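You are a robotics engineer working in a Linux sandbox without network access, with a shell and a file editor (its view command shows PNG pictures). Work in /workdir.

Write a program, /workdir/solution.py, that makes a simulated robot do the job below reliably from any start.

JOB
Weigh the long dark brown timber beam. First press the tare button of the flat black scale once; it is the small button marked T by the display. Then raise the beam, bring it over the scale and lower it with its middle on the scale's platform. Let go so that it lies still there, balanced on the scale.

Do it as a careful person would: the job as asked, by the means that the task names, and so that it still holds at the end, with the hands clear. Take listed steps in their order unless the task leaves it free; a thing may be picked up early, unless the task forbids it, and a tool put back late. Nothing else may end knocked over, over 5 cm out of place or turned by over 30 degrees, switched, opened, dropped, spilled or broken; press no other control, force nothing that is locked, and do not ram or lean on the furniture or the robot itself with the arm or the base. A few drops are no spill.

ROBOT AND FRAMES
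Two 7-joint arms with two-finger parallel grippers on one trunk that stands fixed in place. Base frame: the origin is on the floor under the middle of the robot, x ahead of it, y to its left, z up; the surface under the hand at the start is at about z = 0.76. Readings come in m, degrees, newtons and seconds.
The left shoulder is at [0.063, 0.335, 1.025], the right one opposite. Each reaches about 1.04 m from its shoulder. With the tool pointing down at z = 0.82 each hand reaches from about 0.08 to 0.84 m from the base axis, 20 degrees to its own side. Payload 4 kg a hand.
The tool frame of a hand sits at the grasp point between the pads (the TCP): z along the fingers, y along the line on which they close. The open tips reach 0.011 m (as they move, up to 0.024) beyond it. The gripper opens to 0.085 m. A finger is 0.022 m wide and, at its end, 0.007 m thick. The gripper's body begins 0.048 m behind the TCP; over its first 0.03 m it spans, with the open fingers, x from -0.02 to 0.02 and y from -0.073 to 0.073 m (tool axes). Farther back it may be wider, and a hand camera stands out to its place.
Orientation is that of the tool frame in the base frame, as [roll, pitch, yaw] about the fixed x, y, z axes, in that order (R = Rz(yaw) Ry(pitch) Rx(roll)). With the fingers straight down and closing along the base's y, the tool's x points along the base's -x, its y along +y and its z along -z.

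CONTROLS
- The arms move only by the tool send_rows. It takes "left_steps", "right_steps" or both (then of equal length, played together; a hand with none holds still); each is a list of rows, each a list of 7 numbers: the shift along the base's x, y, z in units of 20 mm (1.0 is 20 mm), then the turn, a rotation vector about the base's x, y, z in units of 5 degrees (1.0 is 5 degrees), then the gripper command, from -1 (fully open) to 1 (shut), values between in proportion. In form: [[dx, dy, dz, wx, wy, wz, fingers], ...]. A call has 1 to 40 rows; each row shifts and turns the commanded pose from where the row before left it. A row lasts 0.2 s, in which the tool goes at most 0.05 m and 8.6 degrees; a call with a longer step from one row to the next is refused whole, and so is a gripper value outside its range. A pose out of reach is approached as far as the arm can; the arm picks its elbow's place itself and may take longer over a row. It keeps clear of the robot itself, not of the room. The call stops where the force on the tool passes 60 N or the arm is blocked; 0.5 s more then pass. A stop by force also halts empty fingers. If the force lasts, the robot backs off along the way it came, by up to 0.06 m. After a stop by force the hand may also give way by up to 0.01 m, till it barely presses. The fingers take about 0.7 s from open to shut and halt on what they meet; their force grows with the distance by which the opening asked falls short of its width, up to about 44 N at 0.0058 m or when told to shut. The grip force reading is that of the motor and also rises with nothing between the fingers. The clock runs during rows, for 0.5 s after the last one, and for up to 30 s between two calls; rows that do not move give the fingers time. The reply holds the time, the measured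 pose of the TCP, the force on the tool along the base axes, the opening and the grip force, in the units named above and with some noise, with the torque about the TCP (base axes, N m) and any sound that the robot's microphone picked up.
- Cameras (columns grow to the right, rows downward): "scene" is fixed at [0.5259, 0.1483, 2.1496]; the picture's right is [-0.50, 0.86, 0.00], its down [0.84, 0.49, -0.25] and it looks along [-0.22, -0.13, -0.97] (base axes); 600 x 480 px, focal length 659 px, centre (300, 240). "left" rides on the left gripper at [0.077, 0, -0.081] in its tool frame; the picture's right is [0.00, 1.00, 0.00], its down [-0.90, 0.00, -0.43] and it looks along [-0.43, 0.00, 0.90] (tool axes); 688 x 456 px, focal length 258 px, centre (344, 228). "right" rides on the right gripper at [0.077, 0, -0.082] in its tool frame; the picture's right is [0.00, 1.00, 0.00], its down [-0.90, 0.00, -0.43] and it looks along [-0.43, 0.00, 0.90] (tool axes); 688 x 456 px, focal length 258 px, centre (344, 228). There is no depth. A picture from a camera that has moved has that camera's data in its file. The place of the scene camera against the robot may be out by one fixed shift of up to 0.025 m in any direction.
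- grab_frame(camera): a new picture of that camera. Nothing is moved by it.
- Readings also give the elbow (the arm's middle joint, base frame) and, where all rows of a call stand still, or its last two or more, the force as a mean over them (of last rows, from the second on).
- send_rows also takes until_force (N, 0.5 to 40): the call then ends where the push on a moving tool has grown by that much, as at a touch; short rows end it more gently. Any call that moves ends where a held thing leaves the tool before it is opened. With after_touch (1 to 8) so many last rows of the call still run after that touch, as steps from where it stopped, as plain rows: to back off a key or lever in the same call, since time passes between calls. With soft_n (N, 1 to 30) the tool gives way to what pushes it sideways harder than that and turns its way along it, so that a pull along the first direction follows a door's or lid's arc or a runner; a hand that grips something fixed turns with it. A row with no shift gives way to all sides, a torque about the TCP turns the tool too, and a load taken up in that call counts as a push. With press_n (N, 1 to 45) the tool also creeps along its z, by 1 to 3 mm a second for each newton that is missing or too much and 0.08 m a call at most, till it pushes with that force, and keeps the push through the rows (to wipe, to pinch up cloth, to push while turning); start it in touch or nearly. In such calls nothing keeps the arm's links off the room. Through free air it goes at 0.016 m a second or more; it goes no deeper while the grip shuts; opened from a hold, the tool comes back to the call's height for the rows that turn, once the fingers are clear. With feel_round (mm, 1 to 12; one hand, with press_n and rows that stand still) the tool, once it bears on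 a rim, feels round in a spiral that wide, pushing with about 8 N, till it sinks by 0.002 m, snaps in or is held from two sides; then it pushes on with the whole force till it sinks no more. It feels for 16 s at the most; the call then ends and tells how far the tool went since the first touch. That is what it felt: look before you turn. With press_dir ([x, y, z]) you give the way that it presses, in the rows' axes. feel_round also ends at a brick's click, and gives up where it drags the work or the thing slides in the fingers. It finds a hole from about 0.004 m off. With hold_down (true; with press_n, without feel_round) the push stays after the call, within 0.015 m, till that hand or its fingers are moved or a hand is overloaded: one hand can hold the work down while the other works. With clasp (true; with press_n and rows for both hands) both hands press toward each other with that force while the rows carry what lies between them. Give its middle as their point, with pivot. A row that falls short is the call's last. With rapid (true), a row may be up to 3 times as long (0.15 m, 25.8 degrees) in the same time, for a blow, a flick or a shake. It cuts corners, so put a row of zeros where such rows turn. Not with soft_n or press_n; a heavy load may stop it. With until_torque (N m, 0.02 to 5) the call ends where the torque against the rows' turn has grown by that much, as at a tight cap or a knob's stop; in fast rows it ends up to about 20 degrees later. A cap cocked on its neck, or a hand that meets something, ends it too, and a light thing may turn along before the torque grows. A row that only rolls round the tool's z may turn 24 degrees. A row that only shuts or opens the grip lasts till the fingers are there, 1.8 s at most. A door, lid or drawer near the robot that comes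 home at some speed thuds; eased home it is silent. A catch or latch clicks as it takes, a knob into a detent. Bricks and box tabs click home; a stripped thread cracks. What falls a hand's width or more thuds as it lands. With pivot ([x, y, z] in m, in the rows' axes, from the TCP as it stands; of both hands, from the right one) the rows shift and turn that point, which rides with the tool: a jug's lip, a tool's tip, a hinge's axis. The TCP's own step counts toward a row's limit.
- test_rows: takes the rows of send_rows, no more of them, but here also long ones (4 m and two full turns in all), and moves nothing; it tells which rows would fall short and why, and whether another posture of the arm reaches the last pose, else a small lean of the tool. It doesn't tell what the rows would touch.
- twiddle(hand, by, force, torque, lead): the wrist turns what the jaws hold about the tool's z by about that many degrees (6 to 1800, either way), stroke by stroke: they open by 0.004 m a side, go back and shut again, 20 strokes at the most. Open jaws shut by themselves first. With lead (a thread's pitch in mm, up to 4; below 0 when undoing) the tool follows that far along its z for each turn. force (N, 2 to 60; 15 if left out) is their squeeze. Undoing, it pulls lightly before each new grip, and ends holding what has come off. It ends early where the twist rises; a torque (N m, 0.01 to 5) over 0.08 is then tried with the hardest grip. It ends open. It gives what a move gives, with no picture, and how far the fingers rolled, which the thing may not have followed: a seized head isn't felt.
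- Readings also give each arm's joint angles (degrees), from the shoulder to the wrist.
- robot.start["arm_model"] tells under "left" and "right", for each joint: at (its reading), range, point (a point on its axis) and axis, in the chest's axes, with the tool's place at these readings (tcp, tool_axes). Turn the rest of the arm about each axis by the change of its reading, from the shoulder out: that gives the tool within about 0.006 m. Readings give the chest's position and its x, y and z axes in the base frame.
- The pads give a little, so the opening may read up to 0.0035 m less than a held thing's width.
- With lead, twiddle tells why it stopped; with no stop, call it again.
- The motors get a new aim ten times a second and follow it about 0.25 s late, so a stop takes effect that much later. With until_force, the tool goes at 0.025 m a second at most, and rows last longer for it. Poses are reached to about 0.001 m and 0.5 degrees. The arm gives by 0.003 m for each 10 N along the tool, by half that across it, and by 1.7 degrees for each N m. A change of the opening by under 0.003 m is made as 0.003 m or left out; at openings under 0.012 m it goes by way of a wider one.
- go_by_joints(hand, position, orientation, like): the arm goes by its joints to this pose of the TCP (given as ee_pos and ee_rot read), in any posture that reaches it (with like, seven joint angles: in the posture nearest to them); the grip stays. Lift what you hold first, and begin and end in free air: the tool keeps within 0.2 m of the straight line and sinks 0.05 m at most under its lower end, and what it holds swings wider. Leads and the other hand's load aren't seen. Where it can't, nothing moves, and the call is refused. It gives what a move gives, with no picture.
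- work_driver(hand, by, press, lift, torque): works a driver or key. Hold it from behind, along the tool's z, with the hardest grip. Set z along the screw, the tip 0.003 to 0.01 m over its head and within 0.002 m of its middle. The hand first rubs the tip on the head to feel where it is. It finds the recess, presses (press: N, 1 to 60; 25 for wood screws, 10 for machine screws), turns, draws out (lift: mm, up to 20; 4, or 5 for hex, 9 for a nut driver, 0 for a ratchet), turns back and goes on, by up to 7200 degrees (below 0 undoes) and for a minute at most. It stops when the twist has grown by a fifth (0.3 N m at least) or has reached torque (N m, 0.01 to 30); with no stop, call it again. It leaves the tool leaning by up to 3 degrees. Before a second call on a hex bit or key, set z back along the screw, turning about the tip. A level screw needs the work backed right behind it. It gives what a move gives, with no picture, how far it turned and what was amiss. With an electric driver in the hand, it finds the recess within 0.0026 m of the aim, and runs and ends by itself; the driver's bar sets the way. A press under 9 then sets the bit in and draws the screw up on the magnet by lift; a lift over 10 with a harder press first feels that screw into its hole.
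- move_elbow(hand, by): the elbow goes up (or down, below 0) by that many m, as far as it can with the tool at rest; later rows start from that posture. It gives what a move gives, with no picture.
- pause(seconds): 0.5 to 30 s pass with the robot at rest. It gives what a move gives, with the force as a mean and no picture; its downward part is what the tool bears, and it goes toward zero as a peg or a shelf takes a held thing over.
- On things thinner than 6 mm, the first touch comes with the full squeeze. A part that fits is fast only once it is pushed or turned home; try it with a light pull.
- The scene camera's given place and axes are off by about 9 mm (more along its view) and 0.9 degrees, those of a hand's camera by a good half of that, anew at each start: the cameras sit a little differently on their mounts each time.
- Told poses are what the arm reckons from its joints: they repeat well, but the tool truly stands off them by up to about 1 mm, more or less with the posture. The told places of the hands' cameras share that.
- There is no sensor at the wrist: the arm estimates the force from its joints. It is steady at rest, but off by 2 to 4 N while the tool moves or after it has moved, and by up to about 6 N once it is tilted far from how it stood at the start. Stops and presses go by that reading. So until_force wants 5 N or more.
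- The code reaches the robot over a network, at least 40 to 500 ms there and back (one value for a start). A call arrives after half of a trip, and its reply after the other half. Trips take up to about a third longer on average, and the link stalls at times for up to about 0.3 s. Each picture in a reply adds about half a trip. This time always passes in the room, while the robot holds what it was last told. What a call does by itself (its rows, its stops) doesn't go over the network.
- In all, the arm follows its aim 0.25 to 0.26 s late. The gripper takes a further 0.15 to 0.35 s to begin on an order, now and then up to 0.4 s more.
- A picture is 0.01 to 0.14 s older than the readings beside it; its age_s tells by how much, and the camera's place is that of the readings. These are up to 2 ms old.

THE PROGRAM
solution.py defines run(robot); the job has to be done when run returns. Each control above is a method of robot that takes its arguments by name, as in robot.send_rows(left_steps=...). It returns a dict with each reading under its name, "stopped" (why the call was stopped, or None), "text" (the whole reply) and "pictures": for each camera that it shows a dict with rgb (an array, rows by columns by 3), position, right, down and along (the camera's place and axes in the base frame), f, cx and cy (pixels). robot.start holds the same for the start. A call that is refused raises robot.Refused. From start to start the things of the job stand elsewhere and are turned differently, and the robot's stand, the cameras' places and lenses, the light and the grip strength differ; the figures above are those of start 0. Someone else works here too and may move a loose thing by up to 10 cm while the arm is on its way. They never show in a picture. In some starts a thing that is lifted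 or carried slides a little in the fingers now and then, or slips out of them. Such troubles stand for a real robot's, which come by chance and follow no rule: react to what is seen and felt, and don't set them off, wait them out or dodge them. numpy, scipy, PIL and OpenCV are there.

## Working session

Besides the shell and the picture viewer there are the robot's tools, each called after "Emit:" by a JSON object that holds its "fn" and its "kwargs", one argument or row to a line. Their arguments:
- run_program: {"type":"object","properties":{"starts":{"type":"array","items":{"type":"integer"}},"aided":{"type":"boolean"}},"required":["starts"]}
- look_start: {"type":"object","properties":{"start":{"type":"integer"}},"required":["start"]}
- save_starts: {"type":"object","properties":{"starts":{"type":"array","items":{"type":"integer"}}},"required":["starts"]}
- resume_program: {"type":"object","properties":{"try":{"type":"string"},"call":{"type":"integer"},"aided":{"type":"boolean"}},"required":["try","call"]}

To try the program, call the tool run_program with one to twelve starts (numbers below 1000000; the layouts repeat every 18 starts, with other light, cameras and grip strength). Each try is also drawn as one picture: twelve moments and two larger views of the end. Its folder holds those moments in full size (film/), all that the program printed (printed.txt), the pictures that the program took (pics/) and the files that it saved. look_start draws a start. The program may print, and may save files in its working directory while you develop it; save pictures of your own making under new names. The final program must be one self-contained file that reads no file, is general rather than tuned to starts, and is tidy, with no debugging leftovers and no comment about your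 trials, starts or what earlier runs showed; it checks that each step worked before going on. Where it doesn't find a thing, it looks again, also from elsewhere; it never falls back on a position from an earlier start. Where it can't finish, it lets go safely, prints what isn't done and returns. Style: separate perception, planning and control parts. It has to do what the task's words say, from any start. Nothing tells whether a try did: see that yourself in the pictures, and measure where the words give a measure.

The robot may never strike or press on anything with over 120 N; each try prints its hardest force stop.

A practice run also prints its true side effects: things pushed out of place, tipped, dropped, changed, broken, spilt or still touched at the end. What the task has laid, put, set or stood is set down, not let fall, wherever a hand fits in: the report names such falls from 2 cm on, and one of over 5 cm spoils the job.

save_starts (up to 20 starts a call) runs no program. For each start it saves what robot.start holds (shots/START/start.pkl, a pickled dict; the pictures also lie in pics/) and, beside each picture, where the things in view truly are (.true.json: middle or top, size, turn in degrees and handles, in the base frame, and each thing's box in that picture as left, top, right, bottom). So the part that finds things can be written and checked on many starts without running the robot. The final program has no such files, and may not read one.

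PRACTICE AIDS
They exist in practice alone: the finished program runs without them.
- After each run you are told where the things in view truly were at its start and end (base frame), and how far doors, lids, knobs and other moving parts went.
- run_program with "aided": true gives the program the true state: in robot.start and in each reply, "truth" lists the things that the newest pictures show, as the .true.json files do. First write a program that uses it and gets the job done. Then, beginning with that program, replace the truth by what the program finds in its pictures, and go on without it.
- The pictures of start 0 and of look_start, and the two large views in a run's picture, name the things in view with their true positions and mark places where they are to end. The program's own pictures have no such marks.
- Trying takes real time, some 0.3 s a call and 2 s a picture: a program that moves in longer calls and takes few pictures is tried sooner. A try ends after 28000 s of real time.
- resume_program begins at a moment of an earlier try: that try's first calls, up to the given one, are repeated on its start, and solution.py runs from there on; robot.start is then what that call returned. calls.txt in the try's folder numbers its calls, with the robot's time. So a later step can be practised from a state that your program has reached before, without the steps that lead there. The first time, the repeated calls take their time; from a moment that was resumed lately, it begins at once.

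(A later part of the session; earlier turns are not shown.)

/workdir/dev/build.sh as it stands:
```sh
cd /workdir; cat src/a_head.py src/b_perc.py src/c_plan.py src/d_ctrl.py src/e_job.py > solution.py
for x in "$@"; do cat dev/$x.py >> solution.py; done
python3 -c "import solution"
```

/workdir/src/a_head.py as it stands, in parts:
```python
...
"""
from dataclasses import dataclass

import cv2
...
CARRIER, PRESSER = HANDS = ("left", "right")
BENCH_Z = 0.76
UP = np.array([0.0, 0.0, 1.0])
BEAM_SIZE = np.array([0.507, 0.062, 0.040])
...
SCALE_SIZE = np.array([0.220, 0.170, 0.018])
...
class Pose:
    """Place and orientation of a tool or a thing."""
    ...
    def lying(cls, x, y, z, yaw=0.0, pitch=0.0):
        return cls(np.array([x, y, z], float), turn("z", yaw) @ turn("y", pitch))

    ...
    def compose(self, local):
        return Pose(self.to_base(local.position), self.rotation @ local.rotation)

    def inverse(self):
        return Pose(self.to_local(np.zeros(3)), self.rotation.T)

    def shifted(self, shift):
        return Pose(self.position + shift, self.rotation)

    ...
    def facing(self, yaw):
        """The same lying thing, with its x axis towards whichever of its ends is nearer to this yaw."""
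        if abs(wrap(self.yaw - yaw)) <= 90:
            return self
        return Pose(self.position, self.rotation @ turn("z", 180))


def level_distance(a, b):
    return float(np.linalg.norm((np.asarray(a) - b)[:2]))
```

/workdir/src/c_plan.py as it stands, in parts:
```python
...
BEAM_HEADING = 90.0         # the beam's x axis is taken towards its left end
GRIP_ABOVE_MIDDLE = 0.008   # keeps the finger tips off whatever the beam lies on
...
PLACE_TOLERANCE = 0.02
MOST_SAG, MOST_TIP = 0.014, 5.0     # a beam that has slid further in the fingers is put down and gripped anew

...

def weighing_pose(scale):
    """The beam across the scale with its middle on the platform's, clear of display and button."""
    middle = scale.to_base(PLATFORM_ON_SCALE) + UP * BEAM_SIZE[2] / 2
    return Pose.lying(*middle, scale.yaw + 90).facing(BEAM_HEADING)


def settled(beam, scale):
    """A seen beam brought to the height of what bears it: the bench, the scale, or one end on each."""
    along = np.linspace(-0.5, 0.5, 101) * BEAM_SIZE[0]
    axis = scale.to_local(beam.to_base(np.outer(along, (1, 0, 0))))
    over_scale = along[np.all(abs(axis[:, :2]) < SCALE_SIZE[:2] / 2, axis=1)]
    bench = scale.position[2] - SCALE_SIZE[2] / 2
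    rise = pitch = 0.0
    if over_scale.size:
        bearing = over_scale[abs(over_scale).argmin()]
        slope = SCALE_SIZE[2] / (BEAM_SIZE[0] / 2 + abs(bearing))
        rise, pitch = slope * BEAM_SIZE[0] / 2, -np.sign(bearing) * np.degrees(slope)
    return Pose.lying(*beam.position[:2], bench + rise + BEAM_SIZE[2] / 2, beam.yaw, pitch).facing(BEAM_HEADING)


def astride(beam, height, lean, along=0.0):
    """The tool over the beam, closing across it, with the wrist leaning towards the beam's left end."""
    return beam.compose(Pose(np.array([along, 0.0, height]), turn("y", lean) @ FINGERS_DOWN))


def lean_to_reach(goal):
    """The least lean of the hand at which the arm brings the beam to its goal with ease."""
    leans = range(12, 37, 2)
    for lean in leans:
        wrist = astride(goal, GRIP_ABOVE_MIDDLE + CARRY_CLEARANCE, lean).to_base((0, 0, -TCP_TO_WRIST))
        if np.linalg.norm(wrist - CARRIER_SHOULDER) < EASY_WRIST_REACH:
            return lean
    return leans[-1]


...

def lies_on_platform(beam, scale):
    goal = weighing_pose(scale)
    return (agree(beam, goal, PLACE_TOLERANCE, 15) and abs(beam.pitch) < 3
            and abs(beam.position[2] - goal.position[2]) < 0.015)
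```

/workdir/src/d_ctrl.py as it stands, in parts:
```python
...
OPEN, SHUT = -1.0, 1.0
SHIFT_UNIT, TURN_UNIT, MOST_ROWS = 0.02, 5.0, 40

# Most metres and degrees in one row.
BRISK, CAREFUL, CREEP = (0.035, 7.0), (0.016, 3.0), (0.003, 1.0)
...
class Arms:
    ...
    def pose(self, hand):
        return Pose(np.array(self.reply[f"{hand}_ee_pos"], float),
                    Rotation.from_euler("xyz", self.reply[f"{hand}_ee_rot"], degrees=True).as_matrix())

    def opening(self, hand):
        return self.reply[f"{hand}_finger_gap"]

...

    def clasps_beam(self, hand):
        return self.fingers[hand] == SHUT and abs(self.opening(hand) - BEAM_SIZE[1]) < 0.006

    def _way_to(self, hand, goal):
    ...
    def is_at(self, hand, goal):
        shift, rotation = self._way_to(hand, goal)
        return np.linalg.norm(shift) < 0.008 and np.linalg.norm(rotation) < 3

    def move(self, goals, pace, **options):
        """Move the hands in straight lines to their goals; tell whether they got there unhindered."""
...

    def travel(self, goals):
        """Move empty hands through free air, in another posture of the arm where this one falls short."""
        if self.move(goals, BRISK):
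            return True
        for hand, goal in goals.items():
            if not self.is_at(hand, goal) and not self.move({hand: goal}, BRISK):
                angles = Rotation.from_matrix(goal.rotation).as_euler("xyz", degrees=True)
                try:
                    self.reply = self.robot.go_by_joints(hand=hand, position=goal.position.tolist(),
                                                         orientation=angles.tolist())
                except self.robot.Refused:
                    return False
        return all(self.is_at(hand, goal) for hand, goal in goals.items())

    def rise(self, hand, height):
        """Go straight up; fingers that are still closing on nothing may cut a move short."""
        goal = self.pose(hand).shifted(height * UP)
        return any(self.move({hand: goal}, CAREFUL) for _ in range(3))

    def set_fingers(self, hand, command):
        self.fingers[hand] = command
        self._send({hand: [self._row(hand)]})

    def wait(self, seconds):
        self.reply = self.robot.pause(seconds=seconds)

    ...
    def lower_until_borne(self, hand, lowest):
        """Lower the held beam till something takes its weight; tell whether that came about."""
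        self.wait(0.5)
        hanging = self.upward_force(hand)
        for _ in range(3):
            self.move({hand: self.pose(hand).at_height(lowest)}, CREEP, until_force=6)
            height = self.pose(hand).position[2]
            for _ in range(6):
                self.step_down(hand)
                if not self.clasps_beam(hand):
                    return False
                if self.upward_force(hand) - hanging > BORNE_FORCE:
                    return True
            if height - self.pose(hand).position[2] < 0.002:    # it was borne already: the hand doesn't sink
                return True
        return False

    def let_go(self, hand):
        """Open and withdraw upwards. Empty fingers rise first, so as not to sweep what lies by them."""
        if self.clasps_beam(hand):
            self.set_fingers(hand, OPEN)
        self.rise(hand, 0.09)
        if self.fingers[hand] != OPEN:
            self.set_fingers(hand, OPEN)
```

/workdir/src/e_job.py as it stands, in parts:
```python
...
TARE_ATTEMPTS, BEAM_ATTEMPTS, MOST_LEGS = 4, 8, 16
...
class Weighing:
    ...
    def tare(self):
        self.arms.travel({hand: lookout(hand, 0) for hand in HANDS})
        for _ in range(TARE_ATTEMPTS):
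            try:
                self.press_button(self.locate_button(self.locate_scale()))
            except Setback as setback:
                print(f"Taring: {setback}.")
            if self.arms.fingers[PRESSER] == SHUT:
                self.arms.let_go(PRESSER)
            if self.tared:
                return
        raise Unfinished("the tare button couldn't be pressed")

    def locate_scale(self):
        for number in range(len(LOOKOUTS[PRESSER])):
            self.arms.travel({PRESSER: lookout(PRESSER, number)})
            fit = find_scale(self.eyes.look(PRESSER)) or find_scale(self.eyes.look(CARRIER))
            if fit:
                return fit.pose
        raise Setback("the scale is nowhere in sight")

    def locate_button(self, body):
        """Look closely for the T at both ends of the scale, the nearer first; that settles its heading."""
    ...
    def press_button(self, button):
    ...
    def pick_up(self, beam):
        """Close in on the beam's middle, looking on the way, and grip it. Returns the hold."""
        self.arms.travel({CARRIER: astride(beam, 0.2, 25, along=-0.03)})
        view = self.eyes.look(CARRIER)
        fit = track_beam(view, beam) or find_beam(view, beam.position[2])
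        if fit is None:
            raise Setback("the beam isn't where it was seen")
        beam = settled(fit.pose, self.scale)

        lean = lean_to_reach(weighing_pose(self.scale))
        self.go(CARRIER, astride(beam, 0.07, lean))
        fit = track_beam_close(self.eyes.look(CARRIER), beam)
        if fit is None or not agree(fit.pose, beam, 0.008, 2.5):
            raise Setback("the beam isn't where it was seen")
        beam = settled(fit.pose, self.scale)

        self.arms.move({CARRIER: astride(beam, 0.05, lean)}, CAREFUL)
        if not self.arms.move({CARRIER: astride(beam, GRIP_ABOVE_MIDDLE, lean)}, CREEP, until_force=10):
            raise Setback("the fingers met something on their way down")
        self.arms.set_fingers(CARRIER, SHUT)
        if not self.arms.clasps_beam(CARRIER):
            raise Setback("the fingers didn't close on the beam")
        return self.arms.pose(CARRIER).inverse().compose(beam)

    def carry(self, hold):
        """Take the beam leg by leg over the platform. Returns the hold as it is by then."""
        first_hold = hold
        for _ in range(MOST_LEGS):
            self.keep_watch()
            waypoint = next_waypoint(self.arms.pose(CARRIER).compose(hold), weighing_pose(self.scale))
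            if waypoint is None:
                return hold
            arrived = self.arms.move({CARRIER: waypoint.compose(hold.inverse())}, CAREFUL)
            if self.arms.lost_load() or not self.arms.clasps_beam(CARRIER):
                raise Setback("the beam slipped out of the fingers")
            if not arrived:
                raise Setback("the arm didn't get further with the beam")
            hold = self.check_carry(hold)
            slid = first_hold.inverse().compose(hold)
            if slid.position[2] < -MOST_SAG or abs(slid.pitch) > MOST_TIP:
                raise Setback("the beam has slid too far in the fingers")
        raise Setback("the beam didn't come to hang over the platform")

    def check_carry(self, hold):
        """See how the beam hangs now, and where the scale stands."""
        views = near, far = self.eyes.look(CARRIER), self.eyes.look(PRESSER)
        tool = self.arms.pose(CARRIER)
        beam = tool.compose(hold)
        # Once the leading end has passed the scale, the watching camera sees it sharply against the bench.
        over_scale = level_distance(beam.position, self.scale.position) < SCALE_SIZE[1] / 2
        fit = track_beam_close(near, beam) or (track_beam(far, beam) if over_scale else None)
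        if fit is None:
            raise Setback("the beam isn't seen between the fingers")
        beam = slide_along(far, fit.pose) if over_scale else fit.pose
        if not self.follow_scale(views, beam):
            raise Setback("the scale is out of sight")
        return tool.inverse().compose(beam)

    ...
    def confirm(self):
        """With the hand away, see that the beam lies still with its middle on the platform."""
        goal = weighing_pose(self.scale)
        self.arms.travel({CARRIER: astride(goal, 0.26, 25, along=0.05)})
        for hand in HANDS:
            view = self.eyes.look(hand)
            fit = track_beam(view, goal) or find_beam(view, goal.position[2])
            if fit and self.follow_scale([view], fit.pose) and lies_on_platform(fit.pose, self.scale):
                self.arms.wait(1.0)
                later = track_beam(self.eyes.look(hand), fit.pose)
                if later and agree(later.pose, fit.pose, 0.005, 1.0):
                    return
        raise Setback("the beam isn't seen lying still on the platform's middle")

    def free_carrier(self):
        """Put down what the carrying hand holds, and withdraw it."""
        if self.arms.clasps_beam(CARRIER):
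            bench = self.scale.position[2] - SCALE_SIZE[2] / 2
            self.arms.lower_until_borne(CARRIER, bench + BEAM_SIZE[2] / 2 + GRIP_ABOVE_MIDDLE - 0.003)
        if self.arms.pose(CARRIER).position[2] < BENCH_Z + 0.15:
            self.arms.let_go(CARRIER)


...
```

```bash
cd /workdir && python3 - <<'EOF'
def sub(path, old, new):
    s = open(path).read()
    assert s.count(old) == 1, (path, old, s.count(old))
    open(path, "w").write(s.replace(old, new))

# planning
P = "src/c_plan.py"
sub(P, '''def weighing_pose(scale):''', '''def bench_under(scale):
    return scale.position[2] - SCALE_SIZE[2] / 2


def weighing_pose(scale):''')
sub(P, '''    bench = scale.position[2] - SCALE_SIZE[2] / 2
    rise = pitch = 0.0
''', '''    rise = pitch = 0.0
''')
sub(P, '''    return Pose.lying(*beam.position[:2], bench + rise + BEAM_SIZE[2] / 2, beam.yaw, pitch).facing(BEAM_HEADING)
''', '''    z = bench_under(scale) + rise + BEAM_SIZE[2] / 2
    return Pose.lying(*beam.position[:2], z, beam.yaw, pitch).facing(BEAM_HEADING)
''')
sub(P, '''def lean_to_reach(goal):''', '''def overview_pose(beam):
    """From here the carrying hand sees the whole beam before it closes in."""
    return astride(beam, 0.2, 25, along=-0.03)


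def withdrawn_pose(beam):
    """From here, well clear of it, the carrying hand sees the beam together with the scale."""
    return astride(beam, 0.26, 25, along=0.05)


def lean_to_reach(goal):''')
sub(P, '''def lies_on_platform(beam, scale):''', '''def slid_too_far(first_hold, hold):
    """Whether the beam has sunk or tipped in the fingers so far that it has to be gripped anew."""
    slide = first_hold.inverse().compose(hold)
    return slide.position[2] < -MOST_SAG or abs(slide.pitch) > MOST_TIP


def is_over_scale(beam, scale):
    return level_distance(beam.position, scale.position) < SCALE_SIZE[1] / 2


def lies_on_platform(beam, scale):''')
sub(P, "MOST_SAG, MOST_TIP = 0.014, 5.0     # a beam that has slid further in the fingers is put down and gripped anew", "MOST_SAG, MOST_TIP = 0.014, 5.0")

# control
C = "src/d_ctrl.py"
sub(C, '''    def clasps_beam(self, hand):
        return self.fingers[hand] == SHUT and abs(self.opening(hand) - BEAM_SIZE[1]) < 0.006
''', '''    def holds_something(self, hand):
        return self.fingers[hand] == SHUT and self.opening(hand) > 0.005

    def clasps_beam(self, hand):
        return self.holds_something(hand) and abs(self.opening(hand) - BEAM_SIZE[1]) < 0.006

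    def is_high(self, hand):
        return self.pose(hand).position[2] > FREE_AIR_Z
''')
s = open(C).read()
a = s.index("    def travel(self, goals):"); b = s.index("    def set_fingers")
s = s[:a] + '''    def travel(self, goals):
        """Move empty hands through free air, in another posture of the arm where this one falls short."""
        if self.move(goals, BRISK):
            return True
        for hand, goal in goals.items():
            if not self.is_at(hand, goal) and not self.move({hand: goal}, BRISK):
                self._swing(hand, goal)
        return all(self.is_at(hand, goal) for hand, goal in goals.items())

    def _swing(self, hand, goal):
        """Go by the joints, provided that the curved way stays well above everything on the bench."""
        if self.is_high(hand) and goal.position[2] > FREE_AIR_Z:
            angles = Rotation.from_matrix(goal.rotation).as_euler("xyz", degrees=True)
            with suppress(self.robot.Refused):
                self.reply = self.robot.go_by_joints(hand=hand, position=goal.position.tolist(),
                                                     orientation=angles.tolist())

    def rise(self, hand, height):
        self.move({hand: self.pose(hand).shifted(height * UP)}, CAREFUL)

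''' + s[b:]
open(C, "w").write(s)
sub(C, '''                if not self.clasps_beam(hand):
                    return False''', '''                if not self.holds_something(hand):
                    return False''')
sub(C, '''        if self.clasps_beam(hand):
            self.set_fingers(hand, OPEN)''', '''        if self.holds_something(hand):
            self.set_fingers(hand, OPEN)''')
sub(C, '''SHIFT_UNIT, TURN_UNIT, MOST_ROWS = 0.02, 5.0, 40
''', '''SHIFT_UNIT, TURN_UNIT, MOST_ROWS = 0.02, 5.0, 40
FREE_AIR_Z = BENCH_Z + 0.135
''')
sub("src/a_head.py", "from dataclasses import dataclass\n", "from contextlib import suppress\nfrom dataclasses import dataclass\n")

# job
J = "src/e_job.py"
sub(J, "astride(beam, 0.2, 25, along=-0.03)", "overview_pose(beam)")
sub(J, "astride(goal, 0.26, 25, along=0.05)", "withdrawn_pose(goal)")
sub(J, '''            slid = first_hold.inverse().compose(hold)
            if slid.position[2] < -MOST_SAG or abs(slid.pitch) > MOST_TIP:
''', '''            if slid_too_far(first_hold, hold):
''')
sub(J, "over_scale = level_distance(beam.position, self.scale.position) < SCALE_SIZE[1] / 2", "over_scale = is_over_scale(beam, self.scale)")
sub(J, '''        if self.arms.clasps_beam(CARRIER):
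            bench = self.scale.position[2] - SCALE_SIZE[2] / 2
            self.arms.lower_until_borne(CARRIER, bench + BEAM_SIZE[2] / 2 + GRIP_ABOVE_MIDDLE - 0.003)
        if self.arms.pose(CARRIER).position[2] < BENCH_Z + 0.15:
            self.arms.let_go(CARRIER)
''', '''        self.arms.wait(1.0)     # fingers that have lost their load need this long to shut
        if self.arms.holds_something(CARRIER):
            resting = bench_under(self.scale) + BEAM_SIZE[2] / 2 + GRIP_ABOVE_MIDDLE
            self.arms.lower_until_borne(CARRIER, resting - 0.003)
        if not self.arms.is_high(CARRIER):
            self.arms.let_go(CARRIER)
''')
sub(J, '''        for _ in range(TARE_ATTEMPTS):
            try:
                self.press_button(self.locate_button(self.locate_scale()))
''', '''        for _ in range(TARE_ATTEMPTS):
            try:
                body = self.locate_scale()
                button = self.locate_button(body)
                self.press_button(button)
''')
EOF
sh dev/build.sh; awk 'length>120' solution.py; wc -l solution.py; python3 - <<'EOF'
import ast, re, collections
s = open("/workdir/solution.py").read(); t = ast.parse(s)
names = [n.name for n in ast.walk(t) if isinstance(n, (ast.FunctionDef, ast.ClassDef))] + [x.id for n in t.body if isinstance(n, ast.Assign) for tt in n.targets for x in ast.walk(tt) if isinstance(x, ast.Name)]
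print("unused:", [n for n in names if len(re.findall(r"\b%s\b" % n, s)) < 2])
EOF
grep -n -i "truth\|open(\|trace\|start [0-9]" solution.py
```

```text
1005 solution.py
unused: ['run']
```

Emit:
{"fn": "run_program", "kwargs": {
  "starts": [1801,2702,3603,4504,5405,6306,7207,8108,9009,9910,10811,11712]
}}

```text
start 1801: the program ran to its end; ended at 73 s after 63 calls; force stops 0; side effects: none; picture: runs/010_start1801/film.png
truly, at the start (base frame, m): kitchen scale tare button middle [0.384, -0.275, 0.779], slid to -0.0 (shut 0.0, open 0.002); timber batten middle [0.473, 0.337, 0.78], turned 59.0 degrees; kitchen scale pan top [0.488, -0.22, 0.778], turned -90.0 degrees; kitchen scale middle [0.47, -0.22, 0.769], turned -90.0 degrees; tester switch middle [0.652, -0.2, 0.806], turned to -24.0 degrees (shut -24.0, open 24.0); green wire middle [0.727, 0.202, 0.77], turned to -0.0 degrees (shut -75.0, open 75.0); black wire middle [0.728, 0.203, 0.764], turned to -0.0 degrees (shut -75.0, open 75.0); red wire middle [0.73, 0.202, 0.763], turned to 0.0 degrees (shut -75.0, open 75.0); lead tester middle [0.685, -0.26, 0.779], turned 90.0 degrees; green wire middle [0.802, 0.224, 0.802], turned to 0.0 degrees (shut -75.0, open 75.0); red wire middle [0.803, 0.219, 0.802], turned to -0.0 degrees (shut -75.0, open 75.0); black wire middle [0.804, 0.228, 0.802], turned to 0.0 degrees (shut -75.0, open 75.0); soldered lead middle [0.707, 0.409, 0.772], turned 90.0 degrees; black wire middle [0.836, 0.229, 0.815], turned to 0.0 degrees (shut -75.0, open 75.0); red wire middle [0.837, 0.237, 0.812], turned to 0.0 degrees (shut -75.0, open 75.0); soldered lead middle [0.729, 0.399, 0.771], turned 90.0 degrees
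truly, at the end (base frame, m): kitchen scale tare button middle [0.384, -0.275, 0.779], slid to -0.0 (shut 0.0, open 0.002); timber batten middle [0.488, -0.219, 0.798], turned 90.0 degrees; kitchen scale pan top [0.488, -0.22, 0.778], turned -90.0 degrees; kitchen scale middle [0.47, -0.22, 0.769], turned -90.0 degrees; tester switch middle [0.652, -0.2, 0.806], turned to -24.0 degrees (shut -24.0, open 24.0); lead tester middle [0.685, -0.26, 0.779], turned 90.0 degrees; pliers middle [0.699, -0.522, 0.768], turned -178.0 degrees
truly, parts that move: kitchen scale tare button slides from 0 (shut) to 2 (open) mm: -0 at the start, -0 to 2 on the way, -0 at the end; tester switch turns from -24 (shut) to 24 (open) degrees: -24 at the start, -24 to -24 on the way, -24 at the end; green wire turns from -75 (shut) to 75 (open) degrees: -0 at the start, -0 to -0 on the way, -0 at the end; black wire turns from -75 (shut) to 75 (open) degrees: -0 at the start, -0 to -0 on the way, -0 at the end; red wire turns from -75 (shut) to 75 (open) degrees: 0 at the start, 0 to 0 on the way, 0 at the end; green wire turns from -75 (shut) to 75 (open) degrees: 0 at the start, 0 to 0 on the way, 0 at the end; red wire turns from -75 (shut) to 75 (open) degrees: -0 at the start, -0 to -0 on the way, -0 at the end; black wire turns from -75 (shut) to 75 (open) degrees: 0 at the start, 0 to 0 on the way, 0 at the end
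Done: the scale is tared and the beam lies on its platform.

start 2702: the program ran to its end; ended at 67 s after 55 calls; force stops 0; side effects: none; picture: runs/010_start2702/film.png
truly, at the start (base frame, m): kitchen scale tare button middle [0.334, -0.225, 0.779], slid to -0.0 (shut 0.0, open 0.002); timber batten middle [0.431, 0.191, 0.78], turned -86.0 degrees; kitchen scale pan top [0.438, -0.17, 0.778], turned -90.0 degrees; tester switch middle [0.602, -0.15, 0.806], turned to -24.0 degrees (shut -24.0, open 24.0); kitchen scale middle [0.42, -0.17, 0.769], turned -90.0 degrees; green wire middle [0.677, 0.252, 0.77], turned to -0.0 degrees (shut -75.0, open 75.0); black wire middle [0.678, 0.253, 0.764], turned to -0.0 degrees (shut -75.0, open 75.0); green wire middle [0.702, 0.241, 0.771], turned to 0.0 degrees (shut -75.0, open 75.0); red wire middle [0.68, 0.252, 0.763], turned to 0.0 degrees (shut -75.0, open 75.0); lead tester middle [0.635, -0.21, 0.779], turned 90.0 degrees; red wire middle [0.753, 0.269, 0.802], turned to -0.0 degrees (shut -75.0, open 75.0); green wire middle [0.752, 0.274, 0.802], turned to 0.0 degrees (shut -75.0, open 75.0); black wire middle [0.754, 0.278, 0.802], turned to 0.0 degrees (shut -75.0, open 75.0); pliable wiring lead middle [0.823, 0.171, 0.798], turned 168.0 degrees; black wire middle [0.786, 0.279, 0.815], turned to 0.0 degrees (shut -75.0, open 75.0); stiff wiring lead middle [0.812, 0.229, 0.805], turned 89.0 degrees
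truly, at the end (base frame, m): kitchen scale tare button middle [0.334, -0.225, 0.779], slid to -0.0 (shut 0.0, open 0.002); timber batten middle [0.437, -0.175, 0.798], turned -90.0 degrees; kitchen scale pan top [0.438, -0.17, 0.778], turned -90.0 degrees; kitchen scale middle [0.42, -0.17, 0.769], turned -90.0 degrees; tester switch middle [0.602, -0.15, 0.806], turned to -24.0 degrees (shut -24.0, open 24.0); lead tester middle [0.635, -0.21, 0.779], turned 90.0 degrees; pliers middle [0.649, -0.472, 0.768], turned -178.0 degrees
truly, parts that move: kitchen scale tare button slides from 0 (shut) to 2 (open) mm: -0 at the start, -0 to 2 on the way, -0 at the end; tester switch turns from -24 (shut) to 24 (open) degrees: -24 at the start, -24 to -24 on the way, -24 at the end; green wire turns from -75 (shut) to 75 (open) degrees: -0 at the start, -0 to -0 on the way, -0 at the end; black wire turns from -75 (shut) to 75 (open) degrees: -0 at the start, -0 to -0 on the way, -0 at the end; green wire turns from -75 (shut) to 75 (open) degrees: 0 at the start, 0 to 0 on the way, 0 at the end; red wire turns from -75 (shut) to 75 (open) degrees: 0 at the start, 0 to 0 on the way, 0 at the end; red wire turns from -75 (shut) to 75 (open) degrees: -0 at the start, -0 to -0 on the way, -0 at the end; green wire turns from -75 (shut) to 75 (open) degrees: 0 at the start, 0 to 0 on the way, 0 at the end
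Done: the scale is tared and the beam lies on its platform.

start 3603: the program ran to its end; ended at 89 s after 62 calls; force stops 0; side effects: none; picture: runs/010_start3603/film.png
truly, at the start (base frame, m): kitchen scale tare button middle [0.384, -0.275, 0.779], slid to -0.0 (shut 0.0, open 0.002); timber batten middle [0.506, 0.258, 0.78], turned 115.0 degrees; kitchen scale pan top [0.488, -0.22, 0.778], turned -90.0 degrees; pliers middle [0.699, -0.522, 0.768], turned -178.0 degrees; lead tester middle [0.685, -0.26, 0.779], turned 90.0 degrees; tester switch middle [0.652, -0.2, 0.806], turned to -24.0 degrees (shut -24.0, open 24.0); kitchen scale middle [0.47, -0.22, 0.769], turned -90.0 degrees; red reject tray middle [0.87, -0.29, 0.782], turned 94.0 degrees
truly, at the end (base frame, m): kitchen scale tare button middle [0.384, -0.275, 0.779], slid to -0.0 (shut 0.0, open 0.002); timber batten middle [0.489, -0.217, 0.798], turned 90.0 degrees; kitchen scale pan top [0.488, -0.22, 0.778], turned -90.0 degrees; kitchen scale middle [0.47, -0.22, 0.769], turned -90.0 degrees; tester switch middle [0.652, -0.2, 0.806], turned to -24.0 degrees (shut -24.0, open 24.0); lead tester middle [0.685, -0.26, 0.779], turned 90.0 degrees; pliers middle [0.699, -0.522, 0.768], turned -178.0 degrees
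truly, parts that move: kitchen scale tare button slides from 0 (shut) to 2 (open) mm: -0 at the start, -0 to 2 on the way, -0 at the end; tester switch turns from -24 (shut) to 24 (open) degrees: -24 at the start, -24 to -24 on the way, -24 at the end; green wire turns from -75 (shut) to 75 (open) degrees: -0 at the start, -0 to -0 on the way, -0 at the end; red wire turns from -75 (shut) to 75 (open) degrees: 0 at the start, 0 to 0 on the way, 0 at the end; green wire turns from -75 (shut) to 75 (open) degrees: 0 at the start, 0 to 0 on the way, 0 at the end; green wire turns from -75 (shut) to 75 (open) degrees: 0 at the start, 0 to 0 on the way, 0 at the end; red wire turns from -75 (shut) to 75 (open) degrees: -0 at the start, -0 to -0 on the way, -0 at the end; black wire turns from -75 (shut) to 75 (open) degrees: 0 at the start, 0 to 0 on the way, 0 at the end
Done: the scale is tared and the beam lies on its platform.

start 4504: the program ran to its end; ended at 73 s after 57 calls; force stops 0; side effects: none; picture: runs/010_start4504/film.png
truly, at the start (base frame, m): kitchen scale tare button middle [0.384, -0.275, 0.779], slid to -0.0 (shut 0.0, open 0.002); timber batten middle [0.502, 0.151, 0.78], turned 103.0 degrees; kitchen scale pan top [0.488, -0.22, 0.778], turned -90.0 degrees; kitchen scale middle [0.47, -0.22, 0.769], turned -90.0 degrees; tester switch middle [0.652, -0.2, 0.806], turned to -24.0 degrees (shut -24.0, open 24.0); lead tester middle [0.685, -0.26, 0.779], turned 90.0 degrees; pliers middle [0.699, -0.522, 0.768], turned -178.0 degrees; green wire middle [0.727, 0.202, 0.77], turned to -0.0 degrees (shut -75.0, open 75.0); black wire middle [0.728, 0.203, 0.764], turned to -0.0 degrees (shut -75.0, open 75.0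); red wire middle [0.73, 0.202, 0.763], turned to 0.0 degrees (shut -75.0, open 75.0); green wire middle [0.752, 0.191, 0.771], turned to 0.0 degrees (shut -75.0, open 75.0)
truly, at the end (base frame, m): kitchen scale tare button middle [0.384, -0.275, 0.779], slid to -0.0 (shut 0.0, open 0.002); timber batten middle [0.488, -0.219, 0.798], turned 90.0 degrees; kitchen scale pan top [0.488, -0.22, 0.778], turned -90.0 degrees; kitchen scale middle [0.47, -0.22, 0.769], turned -90.0 degrees; tester switch middle [0.652, -0.2, 0.806], turned to -24.0 degrees (shut -24.0, open 24.0); lead tester middle [0.685, -0.26, 0.779], turned 90.0 degrees; pliers middle [0.699, -0.522, 0.768], turned -178.0 degrees
truly, parts that move: kitchen scale tare button slides from 0 (shut) to 2 (open) mm: -0 at the start, -0 to 2 on the way, -0 at the end; tester switch turns from -24 (shut) to 24 (open) degrees: -24 at the start, -24 to -24 on the way, -24 at the end; green wire turns from -75 (shut) to 75 (open) degrees: -0 at the start, -0 to -0 on the way, -0 at the end; black wire turns from -75 (shut) to 75 (open) degrees: -0 at the start, -0 to -0 on the way, -0 at the end; red wire turns from -75 (shut) to 75 (open) degrees: 0 at the start, 0 to 0 on the way, 0 at the end; green wire turns from -75 (shut) to 75 (open) degrees: 0 at the start, 0 to 0 on the way, 0 at the end; red wire turns from -75 (shut) to 75 (open) degrees: 0 at the start, 0 to 0 on the way, 0 at the end; red wire turns from -75 (shut) to 75 (open) degrees: -0 at the start, -0 to -0 on the way, -0 at the end
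Done: the scale is tared and the beam lies on its platform.

start 5405: the program ran to its end; ended at 130 s after 75 calls; force stops 0; side effects: none; picture: runs/010_start5405/film.png
truly, at the start (base frame, m): kitchen scale tare button middle [0.334, -0.275, 0.779], slid to -0.0 (shut 0.0, open 0.002); timber batten middle [0.364, 0.149, 0.78], turned -75.0 degrees; kitchen scale pan top [0.438, -0.22, 0.778], turned -90.0 degrees; tester switch middle [0.602, -0.2, 0.806], turned to -24.0 degrees (shut -24.0, open 24.0); lead tester middle [0.635, -0.26, 0.779], turned 90.0 degrees; kitchen scale middle [0.42, -0.22, 0.769], turned -90.0 degrees; pliers middle [0.649, -0.522, 0.768], turned -178.0 degrees; red wire middle [0.68, 0.202, 0.763], turned to 0.0 degrees (shut -75.0, open 75.0); green wire middle [0.702, 0.191, 0.771], turned to 0.0 degrees (shut -75.0, open 75.0); red wire middle [0.753, 0.219, 0.802], turned to -0.0 degrees (shut -75.0, open 75.0); green wire middle [0.752, 0.224, 0.802], turned to 0.0 degrees (shut -75.0, open 75.0); black wire middle [0.754, 0.228, 0.802], turned to 0.0 degrees (shut -75.0, open 75.0); black wire middle [0.786, 0.229, 0.815], turned to 0.0 degrees (shut -75.0, open 75.0); red wire middle [0.787, 0.237, 0.812], turned to 0.0 degrees (shut -75.0, open 75.0); pliable wiring lead middle [0.823, 0.121, 0.798], turned 168.0 degrees; red reject tray middle [0.82, -0.29, 0.782], turned 94.0 degrees
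truly, at the end (base frame, m): kitchen scale tare button middle [0.334, -0.275, 0.779], slid to -0.0 (shut 0.0, open 0.002); timber batten middle [0.438, -0.221, 0.798], turned -90.0 degrees; kitchen scale pan top [0.438, -0.22, 0.778], turned -90.0 degrees; kitchen scale middle [0.42, -0.22, 0.769], turned -90.0 degrees; tester switch middle [0.602, -0.2, 0.806], turned to -24.0 degrees (shut -24.0, open 24.0); lead tester middle [0.635, -0.26, 0.779], turned 90.0 degrees; pliers middle [0.649, -0.522, 0.768], turned -178.0 degrees
truly, parts that move: kitchen scale tare button slides from 0 (shut) to 2 (open) mm: -0 at the start, -0 to 2 on the way, -0 at the end; tester switch turns from -24 (shut) to 24 (open) degrees: -24 at the start, -24 to -24 on the way, -24 at the end; red wire turns from -75 (shut) to 75 (open) degrees: 0 at the start, 0 to 0 on the way, 0 at the end; green wire turns from -75 (shut) to 75 (open) degrees: 0 at the start, 0 to 0 on the way, 0 at the end; red wire turns from -75 (shut) to 75 (open) degrees: -0 at the start, -0 to -0 on the way, -0 at the end; green wire turns from -75 (shut) to 75 (open) degrees: 0 at the start, 0 to 0 on the way, 0 at the end; black wire turns from -75 (shut) to 75 (open) degrees: 0 at the start, 0 to 0 on the way, 0 at the end; black wire turns from -75 (shut) to 75 (open) degrees: 0 at the start, 0 to 0 on the way, 0 at the end
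Weighing: the beam slipped out of the fingers.
Done: the scale is tared and the beam lies on its platform.

start 6306: the program ran to its end; ended at 85 s after 59 calls; force stops 0; side effects: none; picture: runs/010_start6306/film.png
truly, at the start (base frame, m): kitchen scale tare button middle [0.334, -0.275, 0.779], slid to -0.0 (shut 0.0, open 0.002); timber batten middle [0.436, 0.264, 0.78], turned 109.0 degrees; kitchen scale pan top [0.438, -0.22, 0.778], turned -90.0 degrees; green wire middle [0.677, 0.202, 0.77], turned to -0.0 degrees (shut -75.0, open 75.0); black wire middle [0.678, 0.203, 0.764], turned to -0.0 degrees (shut -75.0, open 75.0); kitchen scale middle [0.42, -0.22, 0.769], turned -90.0 degrees; red wire middle [0.753, 0.219, 0.802], turned to -0.0 degrees (shut -75.0, open 75.0); green wire middle [0.752, 0.224, 0.802], turned to 0.0 degrees (shut -75.0, open 75.0); black wire middle [0.754, 0.228, 0.802], turned to 0.0 degrees (shut -75.0, open 75.0); tester switch middle [0.602, -0.2, 0.806], turned to -24.0 degrees (shut -24.0, open 24.0); black wire middle [0.786, 0.229, 0.815], turned to 0.0 degrees (shut -75.0, open 75.0); red wire middle [0.787, 0.237, 0.812], turned to 0.0 degrees (shut -75.0, open 75.0); pliable wiring lead middle [0.823, 0.121, 0.798], turned 168.0 degrees; stiff wiring lead middle [0.812, 0.179, 0.805], turned 89.0 degrees; lead tester middle [0.635, -0.26, 0.779], turned 90.0 degrees; stiff wiring lead middle [0.855, 0.121, 0.791], turned 95.0 degrees
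truly, at the end (base frame, m): kitchen scale tare button middle [0.334, -0.275, 0.779], slid to -0.0 (shut 0.0, open 0.002); timber batten middle [0.442, -0.223, 0.798], turned 89.0 degrees; kitchen scale pan top [0.438, -0.22, 0.778], turned -90.0 degrees; kitchen scale middle [0.42, -0.22, 0.769], turned -90.0 degrees; tester switch middle [0.602, -0.2, 0.806], turned to -24.0 degrees (shut -24.0, open 24.0); lead tester middle [0.635, -0.26, 0.779], turned 90.0 degrees; pliers middle [0.649, -0.522, 0.768], turned -178.0 degrees
truly, parts that move: kitchen scale tare button slides from 0 (shut) to 2 (open) mm: -0 at the start, -0 to 2 on the way, -0 at the end; green wire turns from -75 (shut) to 75 (open) degrees: -0 at the start, -0 to -0 on the way, -0 at the end; black wire turns from -75 (shut) to 75 (open) degrees: -0 at the start, -0 to -0 on the way, -0 at the end; red wire turns from -75 (shut) to 75 (open) degrees: -0 at the start, -0 to -0 on the way, -0 at the end; green wire turns from -75 (shut) to 75 (open) degrees: 0 at the start, 0 to 0 on the way, 0 at the end; black wire turns from -75 (shut) to 75 (open) degrees: 0 at the start, 0 to 0 on the way, 0 at the end; tester switch turns from -24 (shut) to 24 (open) degrees: -24 at the start, -24 to -24 on the way, -24 at the end; black wire turns from -75 (shut) to 75 (open) degrees: 0 at the start, 0 to 0 on the way, 0 at the end
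Done: the scale is tared and the beam lies on its platform.

start 7207: the program ran to its end; ended at 84 s after 60 calls; force stops 0; side effects: none; picture: runs/010_start7207/film.png
truly, at the start (base frame, m): kitchen scale tare button middle [0.334, -0.225, 0.779], slid to -0.0 (shut 0.0, open 0.002); timber batten middle [0.402, 0.265, 0.78], turned -62.0 degrees; kitchen scale pan top [0.438, -0.17, 0.778], turned -90.0 degrees; green wire middle [0.677, 0.252, 0.77], turned to -0.0 degrees (shut -75.0, open 75.0); black wire middle [0.678, 0.253, 0.764], turned to -0.0 degrees (shut -75.0, open 75.0); red wire middle [0.68, 0.252, 0.763], turned to 0.0 degrees (shut -75.0, open 75.0); green wire middle [0.702, 0.241, 0.771], turned to 0.0 degrees (shut -75.0, open 75.0); red wire middle [0.753, 0.269, 0.802], turned to -0.0 degrees (shut -75.0, open 75.0); green wire middle [0.752, 0.274, 0.802], turned to 0.0 degrees (shut -75.0, open 75.0); tester switch middle [0.602, -0.15, 0.806], turned to -24.0 degrees (shut -24.0, open 24.0); kitchen scale middle [0.42, -0.17, 0.769], turned -90.0 degrees; black wire middle [0.754, 0.278, 0.802], turned to 0.0 degrees (shut -75.0, open 75.0); black wire middle [0.786, 0.279, 0.815], turned to 0.0 degrees (shut -75.0, open 75.0); lead tester middle [0.635, -0.21, 0.779], turned 90.0 degrees; pliable wiring lead middle [0.823, 0.171, 0.798], turned 168.0 degrees; red wire middle [0.787, 0.287, 0.812], turned to 0.0 degrees (shut -75.0, open 75.0)
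truly, at the end (base frame, m): kitchen scale tare button middle [0.334, -0.225, 0.779], slid to -0.0 (shut 0.0, open 0.002); timber batten middle [0.437, -0.17, 0.798], turned -90.0 degrees; kitchen scale pan top [0.438, -0.17, 0.778], turned -90.0 degrees; kitchen scale middle [0.42, -0.17, 0.769], turned -90.0 degrees; tester switch middle [0.602, -0.15, 0.806], turned to -24.0 degrees (shut -24.0, open 24.0); lead tester middle [0.635, -0.21, 0.779], turned 90.0 degrees; pliers middle [0.649, -0.472, 0.768], turned -178.0 degrees
truly, parts that move: kitchen scale tare button slides from 0 (shut) to 2 (open) mm: -0 at the start, -0 to 2 on the way, -0 at the end; green wire turns from -75 (shut) to 75 (open) degrees: -0 at the start, -0 to -0 on the way, -0 at the end; black wire turns from -75 (shut) to 75 (open) degrees: -0 at the start, -0 to -0 on the way, -0 at the end; red wire turns from -75 (shut) to 75 (open) degrees: 0 at the start, 0 to 0 on the way, 0 at the end; green wire turns from -75 (shut) to 75 (open) degrees: 0 at the start, 0 to 0 on the way, 0 at the end; red wire turns from -75 (shut) to 75 (open) degrees: -0 at the start, -0 to -0 on the way, -0 at the end; green wire turns from -75 (shut) to 75 (open) degrees: 0 at the start, 0 to 0 on the way, 0 at the end; tester switch turns from -24 (shut) to 24 (open) degrees: -24 at the start, -24 to -24 on the way, -24 at the end
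Done: the scale is tared and the beam lies on its platform.

start 8108: the program ran to its end; ended at 77 s after 62 calls; force stops 0; side effects: none; picture: runs/010_start8108/film.png
truly, at the start (base frame, m): kitchen scale tare button middle [0.434, -0.275, 0.779], slid to -0.0 (shut 0.0, open 0.002); timber batten middle [0.486, 0.143, 0.78], turned -109.0 degrees; kitchen scale pan top [0.538, -0.22, 0.778], turned -90.0 degrees; kitchen scale middle [0.52, -0.22, 0.769], turned -90.0 degrees; tester switch middle [0.702, -0.2, 0.806], turned to -24.0 degrees (shut -24.0, open 24.0); lead tester middle [0.735, -0.26, 0.779], turned 90.0 degrees
truly, at the end (base frame, m): kitchen scale tare button middle [0.434, -0.275, 0.779], slid to -0.0 (shut 0.0, open 0.002); timber batten middle [0.538, -0.216, 0.798], turned -90.0 degrees; kitchen scale pan top [0.538, -0.22, 0.778], turned -90.0 degrees; kitchen scale middle [0.52, -0.22, 0.769], turned -90.0 degrees; tester switch middle [0.702, -0.2, 0.806], turned to -24.0 degrees (shut -24.0, open 24.0); lead tester middle [0.735, -0.26, 0.779], turned 90.0 degrees; pliers middle [0.749, -0.522, 0.768], turned -178.0 degrees
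truly, parts that move: kitchen scale tare button slides from 0 (shut) to 2 (open) mm: -0 at the start, -0 to 2 on the way, -0 at the end; tester switch turns from -24 (shut) to 24 (open) degrees: -24 at the start, -24 to -24 on the way, -24 at the end; black wire turns from -75 (shut) to 75 (open) degrees: -0 at the start, -0 to -0 on the way, -0 at the end; red wire turns from -75 (shut) to 75 (open) degrees: 0 at the start, 0 to 0 on the way, 0 at the end
Done: the scale is tared and the beam lies on its platform.

start 9009: the program ran to its end; ended at 94 s after 60 calls; force stops 0; side effects: none; picture: runs/010_start9009/film.png
truly, at the start (base frame, m): kitchen scale tare button middle [0.384, -0.325, 0.779], slid to -0.0 (shut 0.0, open 0.002); timber batten middle [0.505, 0.31, 0.78], turned -83.0 degrees; kitchen scale pan top [0.488, -0.27, 0.778], turned -90.0 degrees; kitchen scale middle [0.47, -0.27, 0.769], turned -90.0 degrees; green wire middle [0.727, 0.152, 0.77], turned to -0.0 degrees (shut -75.0, open 75.0); red wire middle [0.73, 0.152, 0.763], turned to 0.0 degrees (shut -75.0, open 75.0); tester switch middle [0.652, -0.25, 0.806], turned to -24.0 degrees (shut -24.0, open 24.0); soldered lead middle [0.707, 0.359, 0.772], turned 90.0 degrees; black wire middle [0.836, 0.179, 0.815], turned to 0.0 degrees (shut -75.0, open 75.0); soldered lead middle [0.729, 0.349, 0.771], turned 90.0 degrees; red wire middle [0.837, 0.187, 0.812], turned to 0.0 degrees (shut -75.0, open 75.0); lead tester middle [0.685, -0.31, 0.779], turned 90.0 degrees; soldered lead middle [0.747, 0.355, 0.777], turned 91.0 degrees; soldered lead middle [0.731, 0.4, 0.771], turned 90.0 degrees; soldered lead middle [0.703, 0.41, 0.771], turned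 89.0 degrees; stiff wiring lead middle [0.862, 0.129, 0.805], turned 89.0 degrees
truly, at the end (base frame, m): kitchen scale tare button middle [0.384, -0.325, 0.779], slid to -0.0 (shut 0.0, open 0.002); timber batten middle [0.487, -0.27, 0.798], turned -89.0 degrees; kitchen scale pan top [0.488, -0.27, 0.778], turned -90.0 degrees; kitchen scale middle [0.47, -0.27, 0.769], turned -90.0 degrees; tester switch middle [0.652, -0.25, 0.806], turned to -24.0 degrees (shut -24.0, open 24.0); lead tester middle [0.685, -0.31, 0.779], turned 90.0 degrees; pliers middle [0.699, -0.572, 0.768], turned -178.0 degrees
truly, parts that move: kitchen scale tare button slides from 0 (shut) to 2 (open) mm: -0 at the start, -0 to 2 on the way, -0 at the end; green wire turns from -75 (shut) to 75 (open) degrees: -0 at the start, -0 to -0 on the way, -0 at the end; red wire turns from -75 (shut) to 75 (open) degrees: 0 at the start, 0 to 0 on the way, 0 at the end; tester switch turns from -24 (shut) to 24 (open) degrees: -24 at the start, -24 to -24 on the way, -24 at the end; black wire turns from -75 (shut) to 75 (open) degrees: 0 at the start, 0 to 0 on the way, -0 at the end; red wire turns from -75 (shut) to 75 (open) degrees: 0 at the start, 0 to 0 on the way, 0 at the end; green wire turns from -75 (shut) to 75 (open) degrees: -0 at the start, -0 to -0 on the way, -0 at the end; black wire turns from -75 (shut) to 75 (open) degrees: -0 at the start, -0 to -0 on the way, -0 at the end
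Done: the scale is tared and the beam lies on its platform.

start 9910: the program ran to its end; ended at 72 s after 61 calls; force stops 0; side effects: none; picture: runs/010_start9910/film.png
truly, at the start (base frame, m): kitchen scale tare button middle [0.434, -0.225, 0.779], slid to -0.0 (shut 0.0, open 0.002); timber batten middle [0.46, 0.298, 0.78], turned 96.0 degrees; kitchen scale pan top [0.538, -0.17, 0.778], turned -90.0 degrees; kitchen scale middle [0.52, -0.17, 0.769], turned -90.0 degrees; tester switch middle [0.702, -0.15, 0.806], turned to -24.0 degrees (shut -24.0, open 24.0); lead tester middle [0.735, -0.21, 0.779], turned 90.0 degrees; pliers middle [0.749, -0.472, 0.768], turned -178.0 degrees; red reject tray middle [0.92, -0.24, 0.782], turned 94.0 degrees; soldered lead middle [0.757, 0.459, 0.772], turned 90.0 degrees
truly, at the end (base frame, m): kitchen scale tare button middle [0.434, -0.225, 0.779], slid to -0.0 (shut 0.0, open 0.002); timber batten middle [0.539, -0.169, 0.798], turned 90.0 degrees; kitchen scale pan top [0.538, -0.17, 0.778], turned -90.0 degrees; kitchen scale middle [0.52, -0.17, 0.769], turned -90.0 degrees; tester switch middle [0.702, -0.15, 0.806], turned to -24.0 degrees (shut -24.0, open 24.0); lead tester middle [0.735, -0.21, 0.779], turned 90.0 degrees; pliers middle [0.749, -0.472, 0.768], turned -178.0 degrees
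truly, parts that move: kitchen scale tare button slides from 0 (shut) to 2 (open) mm: -0 at the start, -0 to 2 on the way, -0 at the end; tester switch turns from -24 (shut) to 24 (open) degrees: -24 at the start, -24 to -24 on the way, -24 at the end; green wire turns from -75 (shut) to 75 (open) degrees: -0 at the start, -0 to -0 on the way, -0 at the end; red wire turns from -75 (shut) to 75 (open) degrees: 0 at the start, 0 to 0 on the way, 0 at the end; green wire turns from -75 (shut) to 75 (open) degrees: 0 at the start, 0 to 0 on the way, 0 at the end; green wire turns from -75 (shut) to 75 (open) degrees: 0 at the start, 0 to 0 on the way, 0 at the end; green wire turns from -75 (shut) to 75 (open) degrees: -0 at the start, -0 to -0 on the way, -0 at the end; black wire turns from -75 (shut) to 75 (open) degrees: -0 at the start, -0 to -0 on the way, -0 at the end
Done: the scale is tared and the beam lies on its platform.

start 10811: the program ran to its end; ended at 91 s after 61 calls; force stops 0; side effects: none; picture: runs/010_start10811/film.png
truly, at the start (base frame, m): kitchen scale tare button middle [0.434, -0.275, 0.779], slid to -0.0 (shut 0.0, open 0.002); timber batten middle [0.454, 0.337, 0.78], turned -89.0 degrees; kitchen scale pan top [0.538, -0.22, 0.778], turned -90.0 degrees; kitchen scale middle [0.52, -0.22, 0.769], turned -90.0 degrees; tester switch middle [0.702, -0.2, 0.806], turned to -24.0 degrees (shut -24.0, open 24.0); lead tester middle [0.735, -0.26, 0.779], turned 90.0 degrees; green wire middle [0.777, 0.202, 0.77], turned to -0.0 degrees (shut -75.0, open 75.0); black wire middle [0.778, 0.203, 0.764], turned to -0.0 degrees (shut -75.0, open 75.0); red wire middle [0.78, 0.202, 0.763], turned to 0.0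 degrees (shut -75.0, open 75.0); green wire middle [0.802, 0.191, 0.771], turned to 0.0 degrees (shut -75.0, open 75.0); pliers middle [0.749, -0.522, 0.768], turned -178.0 degrees; green wire middle [0.852, 0.224, 0.802], turned to 0.0 degrees (shut -75.0, open 75.0); red wire middle [0.853, 0.219, 0.802], turned to -0.0 degrees (shut -75.0, open 75.0); soldered lead middle [0.757, 0.409, 0.772], turned 90.0 degrees; soldered lead middle [0.779, 0.399, 0.771], turned 90.0 degrees; red wire middle [0.88, 0.223, 0.805], turned to -0.0 degrees (shut -75.0, open 75.0)
truly, at the end (base frame, m): kitchen scale tare button middle [0.434, -0.275, 0.779], slid to -0.0 (shut 0.0, open 0.002); timber batten middle [0.537, -0.218, 0.798], turned -90.0 degrees; kitchen scale pan top [0.538, -0.22, 0.778], turned -90.0 degrees; kitchen scale middle [0.52, -0.22, 0.769], turned -90.0 degrees; tester switch middle [0.702, -0.2, 0.806], turned to -24.0 degrees (shut -24.0, open 24.0); lead tester middle [0.735, -0.26, 0.779], turned 90.0 degrees; pliers middle [0.749, -0.522, 0.768], turned -178.0 degrees
truly, parts that move: kitchen scale tare button slides from 0 (shut) to 2 (open) mm: -0 at the start, -0 to 2 on the way, -0 at the end; tester switch turns from -24 (shut) to 24 (open) degrees: -24 at the start, -24 to -24 on the way, -24 at the end; green wire turns from -75 (shut) to 75 (open) degrees: -0 at the start, -0 to -0 on the way, -0 at the end; black wire turns from -75 (shut) to 75 (open) degrees: -0 at the start, -0 to -0 on the way, -0 at the end; red wire turns from -75 (shut) to 75 (open) degrees: 0 at the start, 0 to 0 on the way, 0 at the end; green wire turns from -75 (shut) to 75 (open) degrees: 0 at the start, 0 to 0 on the way, 0 at the end; green wire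 turns from -75 (shut) to 75 (open) degrees: 0 at the start, 0 to 0 on the way, 0 at the end; red wire turns from -75 (shut) to 75 (open) degrees: -0 at the start, -0 to -0 on the way, -0 at the end
Done: the scale is tared and the beam lies on its platform.

start 11712: the program ran to its end; ended at 68 s after 61 calls; force stops 0; side effects: none; picture: runs/010_start11712/film.png
truly, at the start (base frame, m): kitchen scale tare button middle [0.334, -0.275, 0.779], slid to -0.0 (shut 0.0, open 0.002); timber batten middle [0.501, 0.321, 0.78], turned -85.0 degrees; kitchen scale pan top [0.438, -0.22, 0.778], turned -90.0 degrees; tester switch middle [0.602, -0.2, 0.806], turned to -24.0 degrees (shut -24.0, open 24.0); kitchen scale middle [0.42, -0.22, 0.769], turned -90.0 degrees; lead tester middle [0.635, -0.26, 0.779], turned 90.0 degrees; green wire middle [0.677, 0.202, 0.77], turned to -0.0 degrees (shut -75.0, open 75.0); black wire middle [0.678, 0.203, 0.764], turned to -0.0 degrees (shut -75.0, open 75.0); red wire middle [0.68, 0.202, 0.763], turned to 0.0 degrees (shut -75.0, open 75.0); red wire middle [0.753, 0.219, 0.802], turned to -0.0 degrees (shut -75.0, open 75.0); green wire middle [0.752, 0.224, 0.802], turned to 0.0 degrees (shut -75.0, open 75.0); black wire middle [0.754, 0.228, 0.802], turned to 0.0 degrees (shut -75.0, open 75.0); pliers middle [0.649, -0.522, 0.768], turned -178.0 degrees; black wire middle [0.786, 0.229, 0.815], turned to 0.0 degrees (shut -75.0, open 75.0); soldered lead middle [0.657, 0.409, 0.772], turned 90.0 degrees
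truly, at the end (base frame, m): kitchen scale tare button middle [0.334, -0.275, 0.779], slid to -0.0 (shut 0.0, open 0.002); timber batten middle [0.439, -0.22, 0.798], turned -90.0 degrees; kitchen scale pan top [0.438, -0.22, 0.778], turned -90.0 degrees; kitchen scale middle [0.42, -0.22, 0.769], turned -90.0 degrees; tester switch middle [0.602, -0.2, 0.806], turned to -24.0 degrees (shut -24.0, open 24.0); lead tester middle [0.635, -0.26, 0.779], turned 90.0 degrees; pliers middle [0.649, -0.522, 0.768], turned -178.0 degrees
truly, parts that move: kitchen scale tare button slides from 0 (shut) to 2 (open) mm: -0 at the start, -0 to 2 on the way, -0 at the end; tester switch turns from -24 (shut) to 24 (open) degrees: -24 at the start, -24 to -24 on the way, -24 at the end; green wire turns from -75 (shut) to 75 (open) degrees: -0 at the start, -0 to -0 on the way, -0 at the end; black wire turns from -75 (shut) to 75 (open) degrees: -0 at the start, -0 to -0 on the way, -0 at the end; red wire turns from -75 (shut) to 75 (open) degrees: 0 at the start, 0 to 0 on the way, 0 at the end; red wire turns from -75 (shut) to 75 (open) degrees: -0 at the start, -0 to -0 on the way, -0 at the end; green wire turns from -75 (shut) to 75 (open) degrees: 0 at the start, 0 to 0 on the way, 0 at the end; black wire turns from -75 (shut) to 75 (open) degrees: 0 at the start, 0 to 0 on the way, 0 at the end
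Done: the scale is tared and the beam lies on its platform.
```

```bash
cd /workdir && head -30 runs/010_start5405/calls.txt | cut -c1-160; cat > dev/ends.py <<'EOF'
import sys, glob, cv2, numpy as np
ims = []
for d in sorted(glob.glob(sys.argv[1])):
    im = cv2.imread(sorted(glob.glob(d + "/pics/*_left.png"))[-1])[20:400, 170:520]
    im = np.ascontiguousarray(np.rot90(im, -1)); cv2.putText(im, d.split("start")[-1], (5, 20), 0, 0.7, (0, 0, 255), 2); ims.append(im)
while len(ims) % 4: ims.append(ims[0] * 0)
cv2.imwrite("dev/g.png", np.vstack([np.hstack(ims[i:i + 4]) for i in range(0, len(ims), 4)]))
EOF
python3 dev/ends.py 'runs/010_*'
```

```text
1 2.5 s send_rows
2 3.9 s send_rows
3 4.5 s grab_frame
4 7.3 s send_rows
5 7.9 s grab_frame
6 10.7 s send_rows
7 12.1 s send_rows
8 12.6 s grab_frame
9 14.2 s send_rows
10 16.8 s send_rows
11 18.3 s pause
12 19.9 s send_rows
13 21.5 s send_rows
14 23.1 s send_rows
15 24.8 s send_rows
16 26.4 s send_rows
17 27.9 s send_rows
18 29.6 s send_rows
19 31.3 s send_rows
20 32.9 s send_rows
21 34.7 s send_rows
22 37.1 s send_rows
23 39.4 s send_rows
24 42.1 s send_rows
25 43.2 s send_rows
26 43.7 s grab_frame
27 44.6 s grab_frame
28 49.5 s send_rows
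29 50.1 s grab_frame
30 52.3 s send_rows
```

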